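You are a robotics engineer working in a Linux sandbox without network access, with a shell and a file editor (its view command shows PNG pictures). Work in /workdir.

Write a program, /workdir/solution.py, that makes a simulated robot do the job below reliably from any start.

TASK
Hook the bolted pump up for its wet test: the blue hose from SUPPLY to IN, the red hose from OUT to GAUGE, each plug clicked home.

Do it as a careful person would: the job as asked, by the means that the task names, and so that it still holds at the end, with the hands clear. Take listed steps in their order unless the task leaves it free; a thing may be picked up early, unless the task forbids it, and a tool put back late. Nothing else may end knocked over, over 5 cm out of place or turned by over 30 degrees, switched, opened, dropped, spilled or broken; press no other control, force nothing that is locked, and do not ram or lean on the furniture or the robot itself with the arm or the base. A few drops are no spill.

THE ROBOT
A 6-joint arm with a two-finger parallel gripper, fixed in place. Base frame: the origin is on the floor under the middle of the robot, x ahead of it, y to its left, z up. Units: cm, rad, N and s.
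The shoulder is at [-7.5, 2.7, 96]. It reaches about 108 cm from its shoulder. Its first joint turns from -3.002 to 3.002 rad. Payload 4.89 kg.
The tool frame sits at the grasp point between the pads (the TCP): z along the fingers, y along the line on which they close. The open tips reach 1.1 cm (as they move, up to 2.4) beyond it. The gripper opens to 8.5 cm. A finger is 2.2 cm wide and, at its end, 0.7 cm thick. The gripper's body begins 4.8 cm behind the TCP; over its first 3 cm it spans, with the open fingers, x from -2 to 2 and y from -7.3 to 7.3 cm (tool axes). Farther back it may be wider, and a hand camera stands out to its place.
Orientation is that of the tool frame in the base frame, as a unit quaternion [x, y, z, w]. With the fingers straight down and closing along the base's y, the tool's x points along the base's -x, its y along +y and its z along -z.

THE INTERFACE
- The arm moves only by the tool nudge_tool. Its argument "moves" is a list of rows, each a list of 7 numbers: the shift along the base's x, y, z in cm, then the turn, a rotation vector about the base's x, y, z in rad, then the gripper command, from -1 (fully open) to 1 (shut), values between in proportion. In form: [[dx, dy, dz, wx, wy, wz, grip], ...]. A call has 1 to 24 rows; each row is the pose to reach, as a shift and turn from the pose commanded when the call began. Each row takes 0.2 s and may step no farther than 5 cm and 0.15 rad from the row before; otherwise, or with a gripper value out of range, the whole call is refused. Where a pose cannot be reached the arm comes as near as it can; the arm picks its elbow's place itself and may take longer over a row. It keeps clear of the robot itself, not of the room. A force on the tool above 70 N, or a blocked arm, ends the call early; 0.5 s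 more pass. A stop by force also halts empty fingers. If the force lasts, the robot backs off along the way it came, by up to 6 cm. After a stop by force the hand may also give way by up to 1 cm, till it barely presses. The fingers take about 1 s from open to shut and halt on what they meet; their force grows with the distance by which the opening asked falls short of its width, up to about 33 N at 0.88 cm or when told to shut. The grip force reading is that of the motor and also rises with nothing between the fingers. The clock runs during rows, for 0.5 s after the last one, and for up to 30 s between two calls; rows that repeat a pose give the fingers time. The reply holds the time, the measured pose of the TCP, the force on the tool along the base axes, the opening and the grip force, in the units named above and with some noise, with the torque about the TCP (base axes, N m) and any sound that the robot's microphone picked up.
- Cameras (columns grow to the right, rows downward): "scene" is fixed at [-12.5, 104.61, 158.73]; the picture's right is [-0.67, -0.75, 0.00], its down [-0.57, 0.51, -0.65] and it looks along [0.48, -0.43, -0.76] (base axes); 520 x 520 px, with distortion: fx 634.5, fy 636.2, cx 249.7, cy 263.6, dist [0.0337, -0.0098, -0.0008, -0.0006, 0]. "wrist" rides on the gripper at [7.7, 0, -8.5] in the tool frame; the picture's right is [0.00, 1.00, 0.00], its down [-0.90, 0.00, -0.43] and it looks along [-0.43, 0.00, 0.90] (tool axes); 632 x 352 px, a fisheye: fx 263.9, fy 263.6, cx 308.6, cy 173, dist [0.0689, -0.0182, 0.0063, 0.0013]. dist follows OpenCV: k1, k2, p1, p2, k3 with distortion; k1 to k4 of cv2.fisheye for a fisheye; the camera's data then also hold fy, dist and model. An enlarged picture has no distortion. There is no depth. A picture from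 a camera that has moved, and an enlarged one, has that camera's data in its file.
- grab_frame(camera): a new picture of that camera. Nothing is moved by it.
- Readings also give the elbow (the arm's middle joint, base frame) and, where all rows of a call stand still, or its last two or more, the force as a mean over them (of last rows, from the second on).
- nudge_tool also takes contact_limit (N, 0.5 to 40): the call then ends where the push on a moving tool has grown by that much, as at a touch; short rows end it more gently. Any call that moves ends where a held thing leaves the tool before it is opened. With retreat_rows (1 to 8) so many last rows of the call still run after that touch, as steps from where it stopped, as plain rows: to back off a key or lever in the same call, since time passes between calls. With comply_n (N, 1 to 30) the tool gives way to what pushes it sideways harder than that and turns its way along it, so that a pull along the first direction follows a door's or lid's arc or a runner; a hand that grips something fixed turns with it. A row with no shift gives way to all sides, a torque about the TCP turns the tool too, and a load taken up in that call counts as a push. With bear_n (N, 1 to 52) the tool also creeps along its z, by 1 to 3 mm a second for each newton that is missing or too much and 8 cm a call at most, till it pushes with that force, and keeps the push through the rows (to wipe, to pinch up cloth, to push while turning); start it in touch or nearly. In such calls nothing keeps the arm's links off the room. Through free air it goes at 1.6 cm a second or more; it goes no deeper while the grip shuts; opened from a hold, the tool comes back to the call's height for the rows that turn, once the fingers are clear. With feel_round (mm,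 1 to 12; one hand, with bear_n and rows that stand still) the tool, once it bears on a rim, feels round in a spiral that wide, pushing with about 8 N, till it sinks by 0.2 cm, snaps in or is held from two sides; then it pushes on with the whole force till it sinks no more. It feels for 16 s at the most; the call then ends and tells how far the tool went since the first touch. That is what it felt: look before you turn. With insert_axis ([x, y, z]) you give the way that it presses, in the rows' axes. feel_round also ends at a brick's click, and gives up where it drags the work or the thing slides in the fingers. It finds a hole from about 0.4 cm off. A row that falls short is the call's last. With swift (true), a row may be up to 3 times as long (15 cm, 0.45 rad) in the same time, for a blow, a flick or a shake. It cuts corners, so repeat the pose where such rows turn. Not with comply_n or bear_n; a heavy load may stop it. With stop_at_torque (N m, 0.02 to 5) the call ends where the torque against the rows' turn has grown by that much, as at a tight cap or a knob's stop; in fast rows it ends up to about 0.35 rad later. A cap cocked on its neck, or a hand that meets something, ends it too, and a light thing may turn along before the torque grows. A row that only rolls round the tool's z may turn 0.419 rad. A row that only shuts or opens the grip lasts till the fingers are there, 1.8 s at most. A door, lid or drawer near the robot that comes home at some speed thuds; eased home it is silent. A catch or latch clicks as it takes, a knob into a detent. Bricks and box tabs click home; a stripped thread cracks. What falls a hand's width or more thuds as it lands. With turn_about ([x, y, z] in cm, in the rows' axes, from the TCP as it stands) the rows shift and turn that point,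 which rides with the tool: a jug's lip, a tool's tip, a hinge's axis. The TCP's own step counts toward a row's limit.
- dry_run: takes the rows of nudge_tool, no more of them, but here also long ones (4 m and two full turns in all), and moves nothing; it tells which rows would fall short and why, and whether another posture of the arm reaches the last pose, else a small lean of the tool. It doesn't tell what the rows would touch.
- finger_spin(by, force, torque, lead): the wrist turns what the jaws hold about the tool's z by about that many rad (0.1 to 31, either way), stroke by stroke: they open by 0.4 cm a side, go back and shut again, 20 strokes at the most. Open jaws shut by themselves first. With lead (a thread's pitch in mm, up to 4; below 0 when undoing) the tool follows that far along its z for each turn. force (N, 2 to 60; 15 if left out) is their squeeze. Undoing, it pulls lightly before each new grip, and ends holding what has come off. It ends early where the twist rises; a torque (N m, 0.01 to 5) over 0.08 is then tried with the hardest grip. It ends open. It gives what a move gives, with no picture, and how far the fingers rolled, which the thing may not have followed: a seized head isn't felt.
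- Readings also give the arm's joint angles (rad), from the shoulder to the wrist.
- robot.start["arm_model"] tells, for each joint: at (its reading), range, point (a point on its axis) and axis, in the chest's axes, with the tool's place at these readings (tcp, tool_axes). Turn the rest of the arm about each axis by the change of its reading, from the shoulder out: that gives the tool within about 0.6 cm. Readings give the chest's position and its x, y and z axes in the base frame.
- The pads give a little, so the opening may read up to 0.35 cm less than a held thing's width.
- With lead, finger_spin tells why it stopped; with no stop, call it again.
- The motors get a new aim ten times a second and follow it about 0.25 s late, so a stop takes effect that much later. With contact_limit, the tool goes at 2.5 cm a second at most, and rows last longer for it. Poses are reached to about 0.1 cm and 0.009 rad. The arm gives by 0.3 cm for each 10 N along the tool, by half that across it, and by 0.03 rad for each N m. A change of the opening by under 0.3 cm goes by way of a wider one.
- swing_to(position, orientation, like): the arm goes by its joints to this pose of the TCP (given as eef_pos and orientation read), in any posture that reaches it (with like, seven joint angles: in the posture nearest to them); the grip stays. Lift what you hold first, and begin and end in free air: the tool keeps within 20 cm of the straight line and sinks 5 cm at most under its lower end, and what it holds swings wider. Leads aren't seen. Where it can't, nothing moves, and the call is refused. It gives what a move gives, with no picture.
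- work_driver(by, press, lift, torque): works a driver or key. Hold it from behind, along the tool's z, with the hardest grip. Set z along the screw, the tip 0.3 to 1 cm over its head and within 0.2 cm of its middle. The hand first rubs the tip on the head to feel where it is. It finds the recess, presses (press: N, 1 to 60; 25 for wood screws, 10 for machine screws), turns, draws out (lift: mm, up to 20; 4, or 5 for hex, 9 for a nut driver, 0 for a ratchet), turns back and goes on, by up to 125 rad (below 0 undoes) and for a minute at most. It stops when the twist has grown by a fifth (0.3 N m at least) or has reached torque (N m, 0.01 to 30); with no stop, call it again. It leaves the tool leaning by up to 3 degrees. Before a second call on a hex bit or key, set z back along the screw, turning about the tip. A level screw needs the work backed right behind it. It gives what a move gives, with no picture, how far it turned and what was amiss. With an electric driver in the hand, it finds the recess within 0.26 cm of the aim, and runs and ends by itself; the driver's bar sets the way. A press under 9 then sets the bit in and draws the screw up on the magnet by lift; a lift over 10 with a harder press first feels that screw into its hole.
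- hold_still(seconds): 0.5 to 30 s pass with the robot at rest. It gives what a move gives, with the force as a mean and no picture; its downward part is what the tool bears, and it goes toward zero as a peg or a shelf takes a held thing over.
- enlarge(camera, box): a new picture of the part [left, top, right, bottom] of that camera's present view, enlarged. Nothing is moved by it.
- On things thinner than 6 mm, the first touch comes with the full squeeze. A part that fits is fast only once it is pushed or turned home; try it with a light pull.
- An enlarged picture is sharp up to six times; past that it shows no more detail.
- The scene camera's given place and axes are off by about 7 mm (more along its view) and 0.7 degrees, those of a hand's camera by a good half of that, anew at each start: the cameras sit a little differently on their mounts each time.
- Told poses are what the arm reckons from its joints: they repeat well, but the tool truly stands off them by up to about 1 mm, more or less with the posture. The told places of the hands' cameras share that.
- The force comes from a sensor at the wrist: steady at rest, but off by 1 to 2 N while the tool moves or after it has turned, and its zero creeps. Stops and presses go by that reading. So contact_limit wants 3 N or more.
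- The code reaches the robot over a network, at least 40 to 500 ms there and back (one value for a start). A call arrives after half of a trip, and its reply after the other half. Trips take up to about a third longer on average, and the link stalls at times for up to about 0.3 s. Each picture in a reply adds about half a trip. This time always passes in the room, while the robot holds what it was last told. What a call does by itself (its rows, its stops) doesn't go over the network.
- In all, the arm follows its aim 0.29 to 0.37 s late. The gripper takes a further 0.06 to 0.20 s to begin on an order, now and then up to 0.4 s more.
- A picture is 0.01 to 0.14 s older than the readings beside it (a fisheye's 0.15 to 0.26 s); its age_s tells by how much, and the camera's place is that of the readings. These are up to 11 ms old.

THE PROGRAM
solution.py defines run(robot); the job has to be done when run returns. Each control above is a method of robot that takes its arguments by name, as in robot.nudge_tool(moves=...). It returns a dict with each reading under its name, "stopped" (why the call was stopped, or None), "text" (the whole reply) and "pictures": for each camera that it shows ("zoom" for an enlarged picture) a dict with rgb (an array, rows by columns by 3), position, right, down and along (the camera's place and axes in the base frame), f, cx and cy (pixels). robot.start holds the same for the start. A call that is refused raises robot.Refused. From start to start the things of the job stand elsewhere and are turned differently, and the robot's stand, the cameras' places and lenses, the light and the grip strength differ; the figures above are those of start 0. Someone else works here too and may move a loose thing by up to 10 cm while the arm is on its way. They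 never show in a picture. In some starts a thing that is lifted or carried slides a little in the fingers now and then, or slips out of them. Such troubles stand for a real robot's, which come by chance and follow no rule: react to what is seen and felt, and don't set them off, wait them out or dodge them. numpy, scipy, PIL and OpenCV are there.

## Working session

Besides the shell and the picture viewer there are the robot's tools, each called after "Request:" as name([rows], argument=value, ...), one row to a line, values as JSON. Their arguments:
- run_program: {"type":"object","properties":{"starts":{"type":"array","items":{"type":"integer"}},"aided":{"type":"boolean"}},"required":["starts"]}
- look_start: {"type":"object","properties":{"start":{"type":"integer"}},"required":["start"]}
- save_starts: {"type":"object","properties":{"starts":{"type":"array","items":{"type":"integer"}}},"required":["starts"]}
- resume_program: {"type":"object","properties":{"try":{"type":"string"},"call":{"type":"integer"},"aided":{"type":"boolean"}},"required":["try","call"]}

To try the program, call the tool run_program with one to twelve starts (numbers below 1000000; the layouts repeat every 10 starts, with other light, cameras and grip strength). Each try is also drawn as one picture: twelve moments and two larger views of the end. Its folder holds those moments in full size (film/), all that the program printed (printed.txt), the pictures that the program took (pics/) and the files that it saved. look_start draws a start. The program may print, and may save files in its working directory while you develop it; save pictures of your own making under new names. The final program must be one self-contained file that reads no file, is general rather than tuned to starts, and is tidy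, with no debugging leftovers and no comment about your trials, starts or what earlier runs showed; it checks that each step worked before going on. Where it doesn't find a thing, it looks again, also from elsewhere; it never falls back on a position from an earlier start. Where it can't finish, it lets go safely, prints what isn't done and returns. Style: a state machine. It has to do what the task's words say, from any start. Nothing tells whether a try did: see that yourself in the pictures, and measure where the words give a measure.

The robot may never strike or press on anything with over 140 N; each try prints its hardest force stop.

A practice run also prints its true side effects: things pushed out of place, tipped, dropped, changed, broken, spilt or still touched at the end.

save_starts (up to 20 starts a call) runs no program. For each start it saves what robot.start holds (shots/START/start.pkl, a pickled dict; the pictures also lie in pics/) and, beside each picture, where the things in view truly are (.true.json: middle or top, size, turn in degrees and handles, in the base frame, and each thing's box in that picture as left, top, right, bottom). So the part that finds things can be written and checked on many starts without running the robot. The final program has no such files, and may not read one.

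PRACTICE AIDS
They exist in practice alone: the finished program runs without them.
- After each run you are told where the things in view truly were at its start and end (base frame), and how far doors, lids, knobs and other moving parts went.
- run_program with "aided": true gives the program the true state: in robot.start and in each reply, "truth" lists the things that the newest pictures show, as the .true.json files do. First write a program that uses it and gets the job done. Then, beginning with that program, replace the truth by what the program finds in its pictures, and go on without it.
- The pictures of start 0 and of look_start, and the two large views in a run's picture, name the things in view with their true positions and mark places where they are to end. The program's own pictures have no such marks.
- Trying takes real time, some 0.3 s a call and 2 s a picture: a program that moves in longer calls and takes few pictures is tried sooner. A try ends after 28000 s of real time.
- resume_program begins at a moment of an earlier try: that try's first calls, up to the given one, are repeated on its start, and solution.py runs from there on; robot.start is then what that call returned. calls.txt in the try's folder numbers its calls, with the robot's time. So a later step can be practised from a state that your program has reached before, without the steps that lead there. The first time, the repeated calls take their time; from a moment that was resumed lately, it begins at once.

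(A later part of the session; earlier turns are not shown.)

```bash
cd /workdir && wc -l src/*.py && cat src/a_head.py src/b_view.py src/c_sockets.py
```

```text
  105 src/a_head.py
   63 src/b_view.py
  109 src/c_sockets.py
  273 src/d_plugs.py
  124 src/e_world.py
  181 src/f_hand.py
  216 src/g_plan.py
  362 src/h_job.py
 1433 total
"""Hook the pump up for its wet test: blue hose SUPPLY to IN, red hose OUT to GAUGE.

Units are cm, rad, N and s.  A pose is a pair (position, rotation matrix) in the base frame.
"""
import itertools
from collections import Counter, namedtuple
from enum import Enum, auto

import cv2
import numpy as np
from scipy import ndimage
from scipy.optimize import least_squares
from scipy.spatial.transform import Rotation

UP = np.array([0.0, 0.0, 1.0])

# The job, and the sockets from right to left as the hook-up chart draws them.
STEPS = (("blue", "SUPPLY"), ("blue", "IN"), ("red", "OUT"), ("red", "GAUGE"))
SOCKET_NAMES = ("RETURN", "SUPPLY", "IN", "OUT", "GAUGE", "DRAIN")

# Sizes of the parts.
USUAL_BENCH_HEIGHT = 74.0       # only aims the first pictures; the height is then measured
SOCKET_HEIGHT = 10.85           # rim above the bench
SOCKET_RADIUS = 1.065
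MANIFOLD_SPAN, PUMP_SPAN = 7.6, 13.7
HEX_HALF, HEX_RADIUS, HEX_FLAT = 1.3, 0.918, 0.795
NOSE_END, NOSE_RADIUS, NOSE_CHAMFER = 2.7, 0.4, 0.12    # ends count from the middle of the hexagon
FERRULE_END, FERRULE_RADIUS = -2.3, 0.55
HOSE_LENGTH, HOSE_RADIUS = 40.0, 0.4

# Sizes of the robot.
FULL_OPENING, GRIP_OPENING = 8.5, 4.2
FINGER_HALF_WIDTH = 1.1
STAND_RADIUS = 10.0
PAD_GIVE = 0.03                 # the opening reads this much less than a held plug's width

STAND_OFF = 5.0                 # the fingers wait this far from a plug
HOVER = 3.0                     # a plug waits this far above its seat
ON_RIM = NOSE_END - HEX_HALF    # at this height over its seat a plug's nose meets the socket
ENTERED = 1.1                   # and below this it is in the bore
TEST_PULL = 5.0                 # a plug that is home stands this pull
LEAST_OUTLINE = 0.45            # so much of a plug's outline must show where it is taken to be
MOST_SETBACKS = 8               # for each plug
CLICKS = ("snap", "click")

# Where to look for the sockets: ahead and left of the point that the scene camera is aimed at.
SURVEY_SPOTS = ((4, -22), (4, -8), (4, 8), (4, 22), (10, 34), (10, 0), (10, -34), (10, -46), (16, -15), (16, 15))


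# ---------------------------------------------------------------- geometry

def unit(v):
    v = np.asarray(v, float)
    return v / np.maximum(np.linalg.norm(v, axis=-1, keepdims=True), 1e-12)


def length(v):
    return np.linalg.norm(v, axis=-1)


def turn(rotvec):
    return Rotation.from_rotvec(rotvec).as_matrix()


def turn_between(start, end):
    return Rotation.from_matrix(end @ start.T).as_rotvec()


def swing(a, b):
    """The shortest rotation that takes the unit vector a to b."""
    axis = np.cross(a, b)
    return turn(unit(axis) * np.arctan2(length(axis), a @ b))


def angle(a, b):
    return np.arccos(np.clip(unit(a) @ unit(b), -1, 1))


def heading(azimuth, dip=0.0):
    """The unit vector with this compass direction that points down by dip."""
    return np.array([np.cos(azimuth) * np.cos(dip), np.sin(azimuth) * np.cos(dip), -np.sin(dip)])


def azimuth_of(v):
    return np.arctan2(v[1], v[0])


def wrap(a):
    return (a + np.pi) % (2 * np.pi) - np.pi


def frame(z, towards_x):
    """A rotation matrix with this z axis whose x axis leans as near to towards_x as it can."""
    z = unit(z)
    y = unit(np.cross(z, towards_x))
    return np.column_stack([np.cross(y, z), y, z])


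def line(start, end, step, turn_step=0.12):
    """Poses along the straight way from start to end, without the start."""
    shift, rotvec = end[0] - start[0], turn_between(start[1], end[1])
    n = max(1, int(np.ceil(max(length(shift) / step, length(rotvec) / turn_step))))
    return [(start[0] + shift * k / n, turn(rotvec * k / n) @ start[1]) for k in range(1, n + 1)]


# ---------------------------------------------------------------- pictures

class View:
    """An enlarged (distortion-free) picture with the pose of its camera."""

    def __init__(self, picture, mount_error=np.zeros(6)):
        self.rgb = np.asarray(picture["rgb"], np.float32)
        self.f = picture["f"]
        self.centre = np.array([picture["cx"], picture["cy"]])
        self.told_position = np.array(picture["position"], float)
        self.told_axes = frame(picture["along"], picture["right"])
        self.correct(mount_error)

    def correct(self, mount_error):
        """Allow for the shift and turn (camera axes) by which the camera sits off its told place."""
        self.position = self.told_position + self.told_axes @ mount_error[:3]
        self.axes = self.told_axes @ turn(mount_error[3:])

    def depth(self, points):
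        return (points - self.position) @ self.axes[:, 2]

    def project(self, points):
        local = (points - self.position) @ self.axes
        return self.centre + self.f * local[..., :2] / np.maximum(local[..., 2:], 1e-3)

    def rays(self, pixels):
        flat = (np.asarray(pixels, float) - self.centre) / self.f
        return unit(flat @ self.axes[:, :2].T + self.axes[:, 2])

    def on_level(self, pixels, z):
        rays = self.rays(pixels)
        return self.position + rays * (z - self.position[2]) / np.minimum(rays[..., 2:], -1e-3)

    def contains(self, pixels, margin=0.0):
        size = np.array(self.rgb.shape[1::-1]) - 1
        return np.all((pixels >= margin) & (pixels <= size - margin), axis=-1)


def sample(image, pixels):
    """Values of an image at an array of (column, row) places; zero outside it."""
    grid = np.clip(pixels, -1e4, 1e4).astype(np.float32).reshape(pixels.shape[0], -1, 2)
    values = cv2.remap(image, grid, None, cv2.INTER_LINEAR, borderMode=cv2.BORDER_CONSTANT)
    return values.reshape(pixels.shape[:-1] + image.shape[2:])


def blur(image, sigma):
    return cv2.GaussianBlur(image, (0, 0), sigma)


def peaks(score, threshold, size):
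    """(column, row) of the local maxima of a score image, best first."""
    top = (score > threshold) & (score == ndimage.maximum_filter(score, size))
    spots = cv2.connectedComponentsWithStats(top.astype(np.uint8))[3][1:]
    return sorted(spots, key=lambda s: -score[int(round(s[1])), int(round(s[0]))])


def meeting_point(origins, rays):
    """The point nearest to all rays, and by how much each ray misses it."""
    across = np.eye(3) - rays[:, :, None] * rays[:, None, :]
    point = np.linalg.lstsq(across.sum(0), np.einsum("nij,nj->i", across, origins), rcond=None)[0]
    return point, length(np.cross(point - origins, rays))


# ---------------------------------------------------------------- finding the sockets

def circle(count):
    angles = np.arange(count) * 2 * np.pi / count
    return np.column_stack([np.cos(angles), np.sin(angles), np.zeros(count)])


def socket_rays(view, z):
    """Rays to whatever looks like a level brass ring round a dark bore at about the height z."""
    per_cm, half = 12, 42
    corner = view.on_level(view.centre, z) - [half, half, 0]
    steps = np.arange(2 * half * per_cm) / per_cm
    level = corner + np.stack(np.broadcast_arrays(steps[None, :], steps[:, None], 0.0), axis=-1)
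    plan = blur(sample(view.rgb, view.project(level)), 0.7)
    red = plan[..., 0]
    warmth = (red - plan[..., 2]) / (red + 10)
    ring = np.zeros((2 * per_cm + 1,) * 2, np.uint8)
    cv2.circle(ring, (per_cm, per_cm), round(0.8 * per_cm), 1)
    dimmest = cv2.erode(red, ring)
    score = (dimmest - blur(red, 1.2)) / (dimmest + 20)
    score[cv2.erode(warmth, ring) < 0.2] = 0
    return [unit(corner + np.append(spot, 0) / per_cm - view.position)
            for spot in peaks(score, 0.2, 2 * per_cm)[:12]]


def socket_candidates(sightings, z):
    """Places near the height z where rays of several pictures meet, with the count of those rays."""
    if len(sightings) < 2:
        return []
    origins, rays = map(np.array, zip(*sightings))
    found = []
    for i, j in itertools.combinations(range(len(rays)), 2):
        if length(origins[i] - origins[j]) < 4:
            continue
        point, miss = meeting_point(origins[[i, j]], rays[[i, j]])
        if miss.max() < 0.4 and abs(point[2] - z) < 6:
            agree = length(np.cross(point - origins, rays)) < 0.5
            found.append((meeting_point(origins[agree], rays[agree])[0], agree.sum()))
    distinct = []
    for point, votes in sorted(found, key=lambda f: -f[1]):
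        if all(length(point - other) > 1.5 for other, _ in distinct):
            distinct.append((point, votes))
    return distinct


def socket_row(candidates):
    """Name the six sockets: three pairs (tank, pump, gauge stand) side by side at one height."""
    def pairs(span):
        return [(a, b) for a, b in itertools.permutations(candidates, 2)
                if np.cross(a[0], b[0])[2] > 0 and abs(length(b[0] - a[0]) - span) < 0.8]

    best, best_votes = None, 0
    for tank, pump, stand in itertools.product(pairs(MANIFOLD_SPAN), pairs(PUMP_SPAN), pairs(MANIFOLD_SPAN)):
        points, votes = map(np.array, zip(*tank, *pump, *stand))
        gaps = np.diff(points, axis=0)
        in_line = np.all(unit(gaps) @ unit(gaps[2]) > 0.85)
        side_by_side = all(11 < length(gap) < 26 for gap in gaps[1::2])
        if in_line and side_by_side and np.ptp(points[:, 2]) < 2 and votes.sum() > best_votes:
            best, best_votes = dict(zip(SOCKET_NAMES, points)), votes.sum()
    return best


def rim_of(view, guess):
    """Where a close picture shows the middle of a socket's rim, with the distance that its size gives."""
    per_cm, half = 50, 2.6
    steps = np.arange(-half, half, 1 / per_cm)
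    level = guess + np.stack(np.broadcast_arrays(steps[None, :], steps[:, None], 0.0), axis=-1)
    plan = blur(sample(blur(view.rgb, 0.8), view.project(level)), 1.0)
    ring = np.zeros((2 * per_cm + 1,) * 2, np.float32)
    cv2.circle(ring, (per_cm, per_cm), round(0.82 * per_cm), 1, round(0.28 * per_cm))
    mean, square = (cv2.filter2D(plan ** power, -1, ring / ring.sum()) for power in (1, 2))
    unevenness = np.sqrt(np.maximum(square - mean ** 2, 0).sum(-1))
    spots = peaks((mean - blur(plan, 0.15 * per_cm))[..., 1] / (unevenness + 6), 1.0, per_cm)
    if not spots:
        return None
    middle, radius = spots[0] / per_cm, SOCKET_RADIUS
    spokes = circle(120)[:, :2]
    for reach in (0.2, 0.1, 0.06):
        radii = radius + np.arange(-reach, reach, 0.01)
        profiles = sample(plan, (middle + spokes[:, None] * radii[:, None]) * per_cm)
        slope = length(ndimage.gaussian_filter1d(profiles, 1.5, axis=1, order=1, mode="nearest"))
        edge = middle + spokes * radii[slope.argmax(1), None]
        fit = least_squares(lambda c: length(edge - c[:2]) - c[2], [*middle, radius], loss="cauchy", f_scale=0.015)
        middle, radius = fit.x[:2], fit.x[2]
    if np.mean(np.abs(fit.fun) < 0.025) < 0.6 or abs(radius / SOCKET_RADIUS - 1) > 0.15:
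        return None
    seen = guess + np.append(middle - half, 0) - view.position
    return view.position + seen * SOCKET_RADIUS / radius


def adjust(sockets, sightings):
    """Fit the sockets' places and the camera's mounting error to sightings from many wrist angles.

    A sighting is (socket name, view, the rim's middle in that camera's axes).
    """
    def misfit(x):
        places = dict(zip(sockets, x[6:].reshape(-1, 3)))
        errors = [x[:3] / [0.4, 0.4, 1.0], x[3:6] / 0.006]
        errors += [(places[name] - sockets[name]) / 10 for name in sockets]
        for name, view, local in sightings:
            view.correct(x[:6])
            error = (places[name] - view.position) @ view.axes - local
            errors.append((error - 0.6 * unit(local) * (error @ unit(local))) / 0.05)
        return np.concatenate(errors)

    fit = least_squares(misfit, np.concatenate([np.zeros(6), *sockets.values()]), loss="soft_l1", f_scale=2.0)
    return dict(zip(sockets, fit.x[6:].reshape(-1, 3))), fit.x[:6]
```

```bash
cd /workdir && cat src/d_plugs.py src/e_world.py
```

```text
# ---------------------------------------------------------------- finding the plugs
# A plug's pose has its origin in the middle of the hexagon, z toward the nose and x toward a corner.

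# Rounds of fitting a plug to edges: how far to look for each edge, and whether only for the coloured outline.
OUTLINE_STAGES = ((0.4, True), (0.2, True))
EDGE_STAGES = ((0.12, False), (0.06, False), (0.04, False))

# The stretch of a plug that shows no true edges: a socket hides the nose, and the pads shade the hexagon's sides.
IN_THE_OPEN, IN_A_SOCKET, IN_THE_FINGERS = (0, 0), (HEX_HALF - 0.1, np.inf), (0.1 - HEX_HALF, HEX_HALF - 0.1)


def tint(rgb, colour):
    """How purely each pixel has a hose's colour: 0 for grey, wood and brass, 1 for the hose."""
    red, green, blue = np.moveaxis(rgb, -1, 0)
    if colour == "blue":
        share = (blue - np.maximum(red, green)) / (blue + 12) / 0.42
    else:
        share = (red - green - 1.2 * np.abs(green - blue)) / (red + 12) / 0.52
    return np.clip(2 * share - 0.6, 0, 1)


def plug_spots(views, tints, bench):
    """Places that look as thick as a plug's hexagon, in its colour, from two sides or more."""
    thickness = [cv2.distanceTransform((t > 0.5).astype(np.uint8), cv2.DIST_L2, 5) for t in tints]
    spots = []
    for view, own in zip(views, thickness):
        for pixel in peaks(blur(own, 1.5), 3.0, 9)[:60]:
            ray = view.rays(pixel)
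            distance = 0.87 * view.f / max(sample(own, pixel[None])[0], 1) / (ray @ view.axes[:, 2])
            points = view.position + ray * np.arange(0.7 * distance, 1.4 * distance, 0.2)[:, None]
            radii = np.array([sample(t, v.project(points)) * v.depth(points) / v.f for v, t in zip(views, thickness)])
            thick = (radii > 0.6) & (radii < 1.35)
            possible = ((bench.distance(points) > 0.2) & (points[:, 2] < bench.top + 15)
                        & ((points - bench.middle) @ bench.back < 20))
            score = np.where(possible & (thick.sum(0) >= 2), np.minimum(radii, 0.9).sum(0), 0)
            if score.max() > 0:
                spots.append((score.max(), points[score >= score.max() - 0.02].mean(0)))
    distinct = []
    for _, point in sorted(spots, key=lambda s: -s[0]):
        if all(length(point - other) > 1.5 for other in distinct):
            distinct.append(point)
    return distinct[:8]


class Patch:
    """The hose's colour in one picture, sampled on a small plane across the line of sight."""

    def __init__(self, view, tinted, centre):
        self.centre, self.eye = centre, view.position
        self.axes = frame(centre - view.position, view.axes[:, 0])
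        grid = np.stack(np.meshgrid(*[np.arange(-4.2, 4.21, 0.2)] * 2), axis=-1).reshape(-1, 2)
        pixels = view.project(centre + grid @ self.axes[:, :2].T)
        keep = (length(grid) < 4.2) & view.contains(pixels)
        self.grid = grid[keep]
        self.seen = sample(blur(tinted, 0.07 * view.f / length(centre - self.eye)), pixels)[keep]
        self.weight = np.where(length(self.grid) < 2.4, 1.0, 0.5)

    def drawn(self, centre, axis):
        """The colour that a plug and the first piece of its hose would show here."""
        offset, axis = (centre - self.centre) @ self.axes, axis @ self.axes
        flat = self.grid * (1 + offset[2] / length(self.centre - self.eye)) - offset[:2]
        way = unit(axis[:2] + 1e-9)
        along, across = flat @ way, flat @ [-way[1], way[0]]
        parts = [(-7.0, FERRULE_END, HOSE_RADIUS, 1), (FERRULE_END, -HEX_HALF, FERRULE_RADIUS, 0),
                 (-HEX_HALF, HEX_HALF, 0.95 * HEX_RADIUS, 1), (HEX_HALF, NOSE_END, NOSE_RADIUS, 0)]
        image = np.zeros(len(flat))
        for start, end, radius, coloured in parts if axis[2] < 0 else parts[::-1]:
            bulge = abs(axis[2]) * np.sqrt(np.maximum(radius ** 2 - across ** 2, 0))
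            ends = np.minimum(along - start * length(axis[:2]), end * length(axis[:2]) - along) + bulge
            cover = np.clip(0.5 + np.minimum(ends, radius - np.abs(across)) / 0.3, 0, 1)
            image += cover * (coloured - image)
        return image

    def misfit(self, centre, axis):
        return self.weight * (self.drawn(centre, axis) - self.seen)

    def overlap(self, centre, axis):
        drawn = self.drawn(centre, axis)
        return self.weight @ np.minimum(drawn, self.seen) / max(self.weight @ np.maximum(drawn, self.seen), 20)


def rough_plug(views, tints, spot):
    """The plug pose near the spot that best explains the colour in the pictures, and how well (0 to 1)."""
    patches = [Patch(view, tinted, spot) for view, tinted in zip(views, tints)]
    patches = [patch for patch in patches if patch.seen[length(patch.grid) < 0.8].sum() > 25]
    if len(patches) < 2:
        return None, 0.0

    def misfit(x):
        return np.concatenate([patch.misfit(x[:3], unit(x[3:])) for patch in patches] + [[length(x[3:]) - 1]])

    directions = [heading(2.39996 * k, np.arcsin((2 * k + 1) / 150 - 1)) for k in range(150)]
    guesses = [np.concatenate([spot + along * way, way]) for way in directions for along in (-0.8, 0, 0.8)]
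    guesses.sort(key=lambda x: np.sum(misfit(x) ** 2))
    best = guesses[0]
    starts = [best, best * [1, 1, 1, -1, -1, -1], next(x for x in guesses if abs(x[3:] @ best[3:]) < 0.85)]
    x = min((least_squares(misfit, start, max_nfev=25) for start in starts), key=lambda fit: fit.cost).x
    centre, axis = x[:3], unit(x[3:])
    return (centre, frame(axis, np.roll(axis, 1) * [1, -1, 2])), sorted(p.overlap(centre, axis) for p in patches)[-2]


def find_plugs(views, colour, bench):
    """Rough poses of the plugs of this colour that two pictures or more show, best first."""
    tints = [tint(blur(view.rgb, 0.8), colour) for view in views]
    fits = [rough_plug(views, tints, spot) for spot in plug_spots(views, tints, bench)]
    plugs = []
    for plug, overlap in sorted(fits, key=lambda f: -f[1]):
        if overlap > 0.6 and all(length(plug[0] - other[0]) > 1.5 for other in plugs):
            plugs.append((np.maximum(plug[0], [-np.inf, -np.inf, bench.top + HEX_FLAT]), plug[1]))
    return plugs


def inside_plug(points, shrink=0.015):
    radius, z = length(points[..., :2]) + shrink, points[..., 2]
    flats = np.max(points @ circle(12)[1::2].T, axis=-1) + shrink
    return ((flats < HEX_FLAT) & (np.abs(z) < HEX_HALF - shrink)
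            | (radius < NOSE_RADIUS) & (z > 0) & (z < NOSE_END - shrink)
            | (radius < FERRULE_RADIUS) & (z < 0) & (z > FERRULE_END + shrink)
            | (radius < HOSE_RADIUS) & (z < 0))


def plug_edges(eye, hidden=IN_THE_OPEN):
    """Points on the edges of a plug that show from the eye (plug axes).

    Returns the points, the edges' directions there, and which of them lie on the hexagon's outline.
    """
    corners, faces = HEX_RADIUS * circle(6), circle(12)[1::2]
    shown = faces @ eye > HEX_FLAT
    edges = []
    for k in range(6):
        if shown[k] or shown[k - 1]:
            edges += [(corners[k] + z * UP, UP, shown[k] != shown[k - 1]) for z in np.linspace(-1.1, 1.1, 12)]
        for end in (-1, 1):
            end_shown = end * eye[2] > HEX_HALF
            if shown[k] or end_shown:
                side = corners[(k + 1) % 6] - corners[k]
                edges += [(0.95 * (corners[k] + t * side) + end * HEX_HALF * UP, side, shown[k] != end_shown)
                          for t in np.linspace(0.2, 0.8, 5)]
    for radius, end in ((NOSE_RADIUS, NOSE_END), (FERRULE_RADIUS, FERRULE_END)):
        way = np.sign(end)
        for side in (-1, 1):
            flank = radius * heading(azimuth_of(eye) + side * np.arccos(min(radius / length(eye[:2]), 1)))
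            edges += [(flank + z * UP, UP, False) for z in np.linspace(way * (HEX_HALF + 0.15), end - way * 0.2, 8)]
    arcs = ((FERRULE_RADIUS - 0.02, FERRULE_END, 0), (NOSE_RADIUS, NOSE_END - NOSE_CHAMFER, 0),
            (NOSE_RADIUS - NOSE_CHAMFER, NOSE_END, np.pi * (eye[2] > NOSE_END)))
    for radius, z, side in arcs:
        for round_by in np.linspace(-0.8, 0.8, 7) + azimuth_of(eye) + side:
            edges.append((radius * heading(round_by) + z * UP, heading(round_by + np.pi / 2), False))
    points, ways, outline = map(np.array, zip(*edges))
    sights = points[:, None] + unit(eye - points)[:, None] * np.arange(0.15, 4, 0.1)[:, None]
    clear = ~inside_plug(sights).any(1) & ((points[:, 2] <= hidden[0]) | (points[:, 2] >= hidden[1]))
    return points[clear], ways[clear], outline[clear]


def match_edges(view, image, colour, plug, reach, outline_only, hidden):
    """Pair points of the plug's edges with the picture's edges within reach.

    Returns the points (plug axes), the pixels, the edges' normals, and the share of the outline that was found.
    """
    points, ways, outline = plug_edges((view.position - plug[0]) @ plug[1], hidden)
    pixels = view.project(plug[0] + points @ plug[1].T)
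    tangents = unit(view.project(plug[0] + (points + 0.05 * ways) @ plug[1].T) - pixels)
    normals = tangents[:, ::-1] * [1, -1]
    normals *= np.where(np.sum(normals * (pixels - view.project(plug[0])), axis=1) < 0, -1, 1)[:, None]
    per_cm = view.f / max(view.depth(plug[0]), 3.0)
    offsets = np.arange(-np.ceil(reach * per_cm) - 1, np.ceil(reach * per_cm) + 1.1, 0.25)
    places = pixels[:, None] + normals[:, None] * offsets[:, None]
    slope = length(sample(image, places + normals[:, None]) - sample(image, places - normals[:, None]))
    aside = normals[:, None] * max(3.5, 0.04 * per_cm)
    leaves_colour = tint(sample(image, places - aside), colour) - tint(sample(image, places + aside), colour) > 0.35
    slope *= (leaves_colour | ~outline[:, None]) & view.contains(places, 5)
    best = slope.argmax(1)
    found = (slope.max(1) > 2.5) & (best > 0) & (best < len(offsets) - 1) & (outline | (not outline_only))
    share = np.sum(found & outline) / max(outline.sum(), 1)
    return points[found], places[np.arange(len(best)), best][found], normals[found] / per_cm, share


def refine_plug(views, colour, starts, stages, belief=None, hidden=IN_THE_OPEN):
    """Draw each starting pose onto the pictures' edges and keep the best.

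    Returns it with the share of its outline found in each picture.  belief(pose) gives further errors to keep small.
    """
    images = [blur(view.rgb, 1.0) for view in views]

    def match(plug, reach, outline_only):
        return [match_edges(view, image, colour, plug, reach, outline_only, hidden)
                for view, image in zip(views, images)]

    def improve(plug, reach, outline_only):
        matches = match(plug, reach, outline_only)

        def moved(x):
            return plug[0] + x[:3], turn(x[3:]) @ plug[1]

        def misfit(x):
            centre, axes = moved(x)
            errors = [np.sum((view.project(centre + points @ axes.T) - pixels) * normals, axis=1)
                      for view, (points, pixels, normals, _) in zip(views, matches)]
            scaled = np.concatenate(errors) / (reach / 5)
            robust = np.sign(scaled) * np.sqrt(np.log1p(scaled ** 2))
            roll = x[3:] @ plug[1][:, 2] / (0.02 if outline_only else 0.5)
            return np.concatenate([robust, x / 0.5, [roll], belief((centre, axes)) if belief else []])

        fit = least_squares(misfit, np.zeros(6), max_nfev=12)
        count = sum(len(points) for points, *_ in matches)
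        return moved(fit.x), np.sum(np.exp(-fit.fun[:count] ** 2)) - 0.5 * np.sum(fit.fun[count:] ** 2)

    results = []
    for plug in starts:
        for stage in stages:
            plug, merit = improve(plug, *stage)
        results.append((merit, plug))
    plug = max(results, key=lambda result: result[0])[1]
    return plug, [share for *_, share in match(plug, 0.15, True)]


def fit_plug(views, colour, guess, **options):
    """A plug's exact pose from a rough one, however it is rolled, with the shares of its outline found."""
    starts = [(guess[0], guess[1] @ turn(roll * UP)) for roll in np.arange(6) * np.pi / 18]
    return refine_plug(views, colour, starts, OUTLINE_STAGES + EDGE_STAGES, **options)


def colour_steps(view, tinted, centres, axes):
    """For a plug at each of these places, how clearly the colour changes at the ends of hexagon and ferrule."""
    points, _, outline = plug_edges((view.position - centres.mean(0)) @ axes, IN_THE_FINGERS)

    def step(group, coloured_side):
        offsets = coloured_side * np.array([0.05, -0.05, 0.3, -0.3])
        places = centres[:, None, None] + (points[group][:, None] + np.outer(offsets, UP)) @ axes.T
        return sample(tinted, view.project(places)).mean(1) @ [2, -2, 1, -1] if group.any() else 0

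    z = points[:, 2]
    front = np.maximum(step(outline & (z > 0), -1), step(~outline & (z == HEX_HALF), -1))   # its face may be too dark
    return front + step(outline & (z < 0), 1) + step(z == FERRULE_END, -1)


def fit_held_plug(view, colour, tool, expected, width, in_doubt=False):
    """The pose of a plug between the pads, however far it has slid or tipped, and the share of its outline found.

    One picture tells distance and tilt only roughly, so the expected pose counts too while the picture agrees with it.
    """
    across_pads = tool[1][:, 1]
    centre = expected[0] - across_pads * ((expected[0] - tool[0]) @ across_pads)
    sight = frame(across_pads, centre - view.position)
    square = frame(np.cross(across_pads, np.cross(expected[1][:, 2], across_pads)), across_pads)
    off_corners = np.arccos(np.clip((width + PAD_GIVE) / (2 * HEX_RADIUS), np.sqrt(0.75), 1))
    unmoved = [(centre, square @ turn(roll * UP)) for roll in (-off_corners, off_corners)]

    def fit(starts, firmness):
        def belief(plug):
            slid, tipped = plug[0] - centre, plug[1][:, 2] - square[:, 2]
            return [slid @ across_pads / 0.05, tipped @ across_pads / 0.005,
                    firmness * slid @ sight[:, 0], *1.5 * firmness * tipped]
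        plug, shares = refine_plug([view], colour, starts, EDGE_STAGES[:1] + EDGE_STAGES, belief, IN_THE_FINGERS)
        return plug, shares[0]

    tinted = tint(blur(view.rgb, 1.5), colour)
    shifts = itertools.product(np.arange(-1.6, 1.7, 0.2), np.arange(-2.0, 2.01, 0.05), (-0.1, 0, 0.1))
    centres = centre + np.array(list(shifts)) @ sight.T
    guesses = []
    for tip, (_, rolled) in itertools.product(np.arange(-0.8, 0.81, 0.08), unmoved):
        axes = turn(tip * across_pads) @ rolled
        scores = colour_steps(view, tinted, centres, axes)
        guesses.append((scores.max(), (centres[scores.argmax()], axes)))
    guesses.sort(key=lambda guess: -guess[0])
    plug, share = fit(unmoved, 40)
    agrees = colour_steps(view, tinted, plug[0][None], plug[1])[0] > 0.6 * guesses[0][0]
    tipped = angle(guesses[0][1][1][:, 2], square[:, 2]) > 0.28
    if agrees and length(plug[0] - centre) < 0.25 and not tipped and not in_doubt:
        return plug, share
    return fit([plug for _, plug in guesses[:4]], 3)


# ---------------------------------------------------------------- the bench and the arm as models

# Boxes (from, to) of each unit about the middle of its two sockets: backward, to the left, up from the bench.
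MANIFOLD_BOXES = [((-2.8, -9.7, 0), (19.5, 9.7, 0.6)), ((-1.6, -7.4, 0), (1.6, 7.4, 8.8))]
TANK_BOXES = MANIFOLD_BOXES + [((4.8, -7.2, 0), (19.5, 7.2, 17.5)), ((10.0, -2.3, 0), (14.8, 2.3, 19.2))]
STAND_BOXES = MANIFOLD_BOXES + [((0.0, -4.5, 0), (14.0, 4.5, 5.0)), ((8.0, -4.5, 0), (9.5, -3.1, 17.0)),
                                ((6.5, -7.5, 15.0), (10.5, -0.1, 22.5))]
PUMP_BOXES = [((-6.2, -11.0, 0), (19.0, 11.0, 0.6)), ((-2.0, -4.5, 0), (17.0, 4.5, 10.0)),
              ((-1.4, -8.3, 3.5), (1.4, 8.3, 9.0))]


class Bench:
    """The sockets, and the fixed things round them as boxes."""

    def __init__(self, sockets):
        self.sockets = sockets
        self.top = np.mean([sockets[name][2] for _, name in STEPS]) - SOCKET_HEIGHT
        self.left = unit((sockets["GAUGE"] - sockets["SUPPLY"]) * [1, 1, 0])
        self.back = np.cross(self.left, UP)
        self.middle = np.append((sockets["IN"] + sockets["OUT"])[:2] / 2, self.top)
        boxes = []
        for k, unit_boxes in enumerate((TANK_BOXES, PUMP_BOXES, STAND_BOXES)):
            a, b = (sockets[name] for name in SOCKET_NAMES[2 * k:2 * k + 2])
            axes = frame(UP, np.cross(b - a, UP))
            origin = np.append((a + b)[:2] / 2, self.top)
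            for low, high in np.array(unit_boxes):
                boxes.append((origin + axes @ (low + high) / 2, axes, (high - low) / 2))
            boxes += [(p - 1.5 * UP, axes, np.array([1.0, 1.0, 1.5])) for p in (a, b)]
        centres, axes, self.halves = map(np.array, zip(*boxes))
        self.axes = np.hstack(axes)
        self.centres = np.einsum("ni,nij->nj", centres, axes)

    def distance(self, points):
        """From each point to the nearest fixed surface; below zero inside."""
        beyond = np.abs((points @ self.axes).reshape(len(points), -1, 3) - self.centres) - self.halves
        to_boxes = length(np.maximum(beyond, 0)) + np.minimum(beyond.max(-1), 0)
        return np.minimum(to_boxes.min(-1), points[:, 2] - self.top)

    def hides(self, point, eye, skip=2.0):
        sight = point + unit(eye - point) * np.arange(skip, length(eye - point), 0.7)[:, None]
        return bool(np.any(self.distance(sight) < 0))


def finger_reach(opening):
    """How far the fingertips stand beyond the TCP."""
    return 2.4 - 1.3 * (max(opening - 1.0, 0.0) / 7.5) ** 2.2


def hand_balls(opening):
    """Rows of x, y, z (tool axes) and radius that cover the hand and its camera."""
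    tip, gap = finger_reach(opening), opening / 2
    balls = [(0, 0, z, 4.0) for z in (-10, -13, -16, -19, -22, -26)]
    balls += [(0, y, -6.8, 2.1) for y in (-2, 0, 2)]
    balls += [(-3.8, y, -9.2, 2.0) for y in (-1, 1)]
    balls += [(8.2, 0, -9.6, 2.1), (5.5, 0, -11.3, 1.5)]
    for side in (-1, 1):
        for x in (-1, 1):
            balls += [(x * (FINGER_HALF_WIDTH - 0.1), side * (gap + y), tip - 0.1, 0.1) for y in (0.1, 0.6)]
            balls += [(x * 0.55, side * (gap + 0.6), tip - z, 0.6) for z in (1.2, 2.4, 3.6)]
        balls += [(0, side * (gap + 1.6), tip - 5.0, 1.5), (0, side * (4.0 + 0.35 * gap), -5.5, 1.7),
                  (0, side * 4.5, -8.0, 1.7)]
    return np.array(balls, float)


class ArmModel:
    """Kinematics of the six joints, in the elbow-up posture."""

    def __init__(self, start):
        model = start["arm_model"]
        points, axes = np.array(model["point"]), np.array(model["axis"])
        self.base = np.array(start["chest position"]) + points[0]
        self.upper, self.fore = (length(np.cross(points[b] - points[a], axes[1])) for a, b in ((1, 3), (3, 4)))
        self.fore_offset, self.offset = (points[[4, 5]] - points[0]) @ axes[1]
        self.link = abs((points[6] - points[5]) @ axes[5])
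        self.hand = (np.array(model["tcp"]) - points[5]) @ axes[6]
        self.range = np.delete(np.array(model["range"]), 2, axis=0) + [0.08, -0.08]
        self.range[2] = 0.3, 2.74                   # neither stretched out nor folded up
        self.range[4] = 0.3, np.pi - 0.3            # nor with the wrist's axes in line

    def joints(self, pose):
        """The joint angles of a pose; None if it is out of reach."""
        position, axes = pose
        wrist = position - self.hand * axes[:, 2] - self.base
        if length(wrist[:2]) < self.offset + 12:
            return None
        pan = azimuth_of(wrist) - np.arcsin(self.offset / length(wrist[:2]))
        out, side = heading(pan), heading(pan + np.pi / 2)
        link = unit(np.cross(axes[:, 2], side))
        far, high = (wrist - self.link * link) @ out, (wrist - self.link * link)[2]
        bend = (far ** 2 + high ** 2 - self.upper ** 2 - self.fore ** 2) / (2 * self.upper * self.fore)
        if abs(bend) > 1:
            return None
        elbow = np.arccos(bend)
        lift = np.arctan2(far, high) - np.arctan2(self.fore * np.sin(elbow), self.upper + self.fore * bend)
        roll = np.arctan2(link @ axes[:, 1], -link @ axes[:, 0])
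        q = np.array([pan, lift, elbow, lift + elbow + np.arctan2(link[2], link @ out),
                      angle(axes[:, 2], side), roll])
        clear_of_body = lift > -0.23 - 0.2 * max(1.2 - pan, 0)
        return q if clear_of_body and np.all((q > self.range[:, 0]) & (q < self.range[:, 1])) else None

    def chain(self, q):
        """Elbow, the three corners of the wrist, and the tool's axes."""
        out, side = heading(q[0]), heading(q[0] + np.pi / 2)
        elbow = self.base + self.fore_offset * side + self.upper * (np.sin(q[1]) * out + np.cos(q[1]) * UP)
        first = elbow + self.fore * (np.sin(q[1] + q[2]) * out + np.cos(q[1] + q[2]) * UP)
        second = first + (self.offset - self.fore_offset) * side
        link = heading(q[0], q[1] + q[2] - q[3])
        z = np.cos(q[4]) * side + np.sin(q[4]) * np.cross(side, link)
        x = -np.cos(q[5]) * link - np.sin(q[5]) * np.cross(z, link)
        return elbow, first, second, second + self.link * link, frame(z, x)

    def pose(self, q):
        *_, wrist, axes = self.chain(q)
        return wrist + self.hand * axes[:, 2], axes

    def arm_balls(self, q):
        """Rows of x, y, z and radius that cover the forearm and the wrist."""
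        elbow, first, second, wrist, _ = self.chain(q)
        centres = np.vstack([np.linspace(elbow, first, 10),
                             np.linspace(first - 1.5 * unit(second - first), second, 5),
                             np.linspace(second - 2.5 * unit(wrist - second), wrist, 5)])
        return np.column_stack([centres, np.full(len(centres), 4.5)])
```

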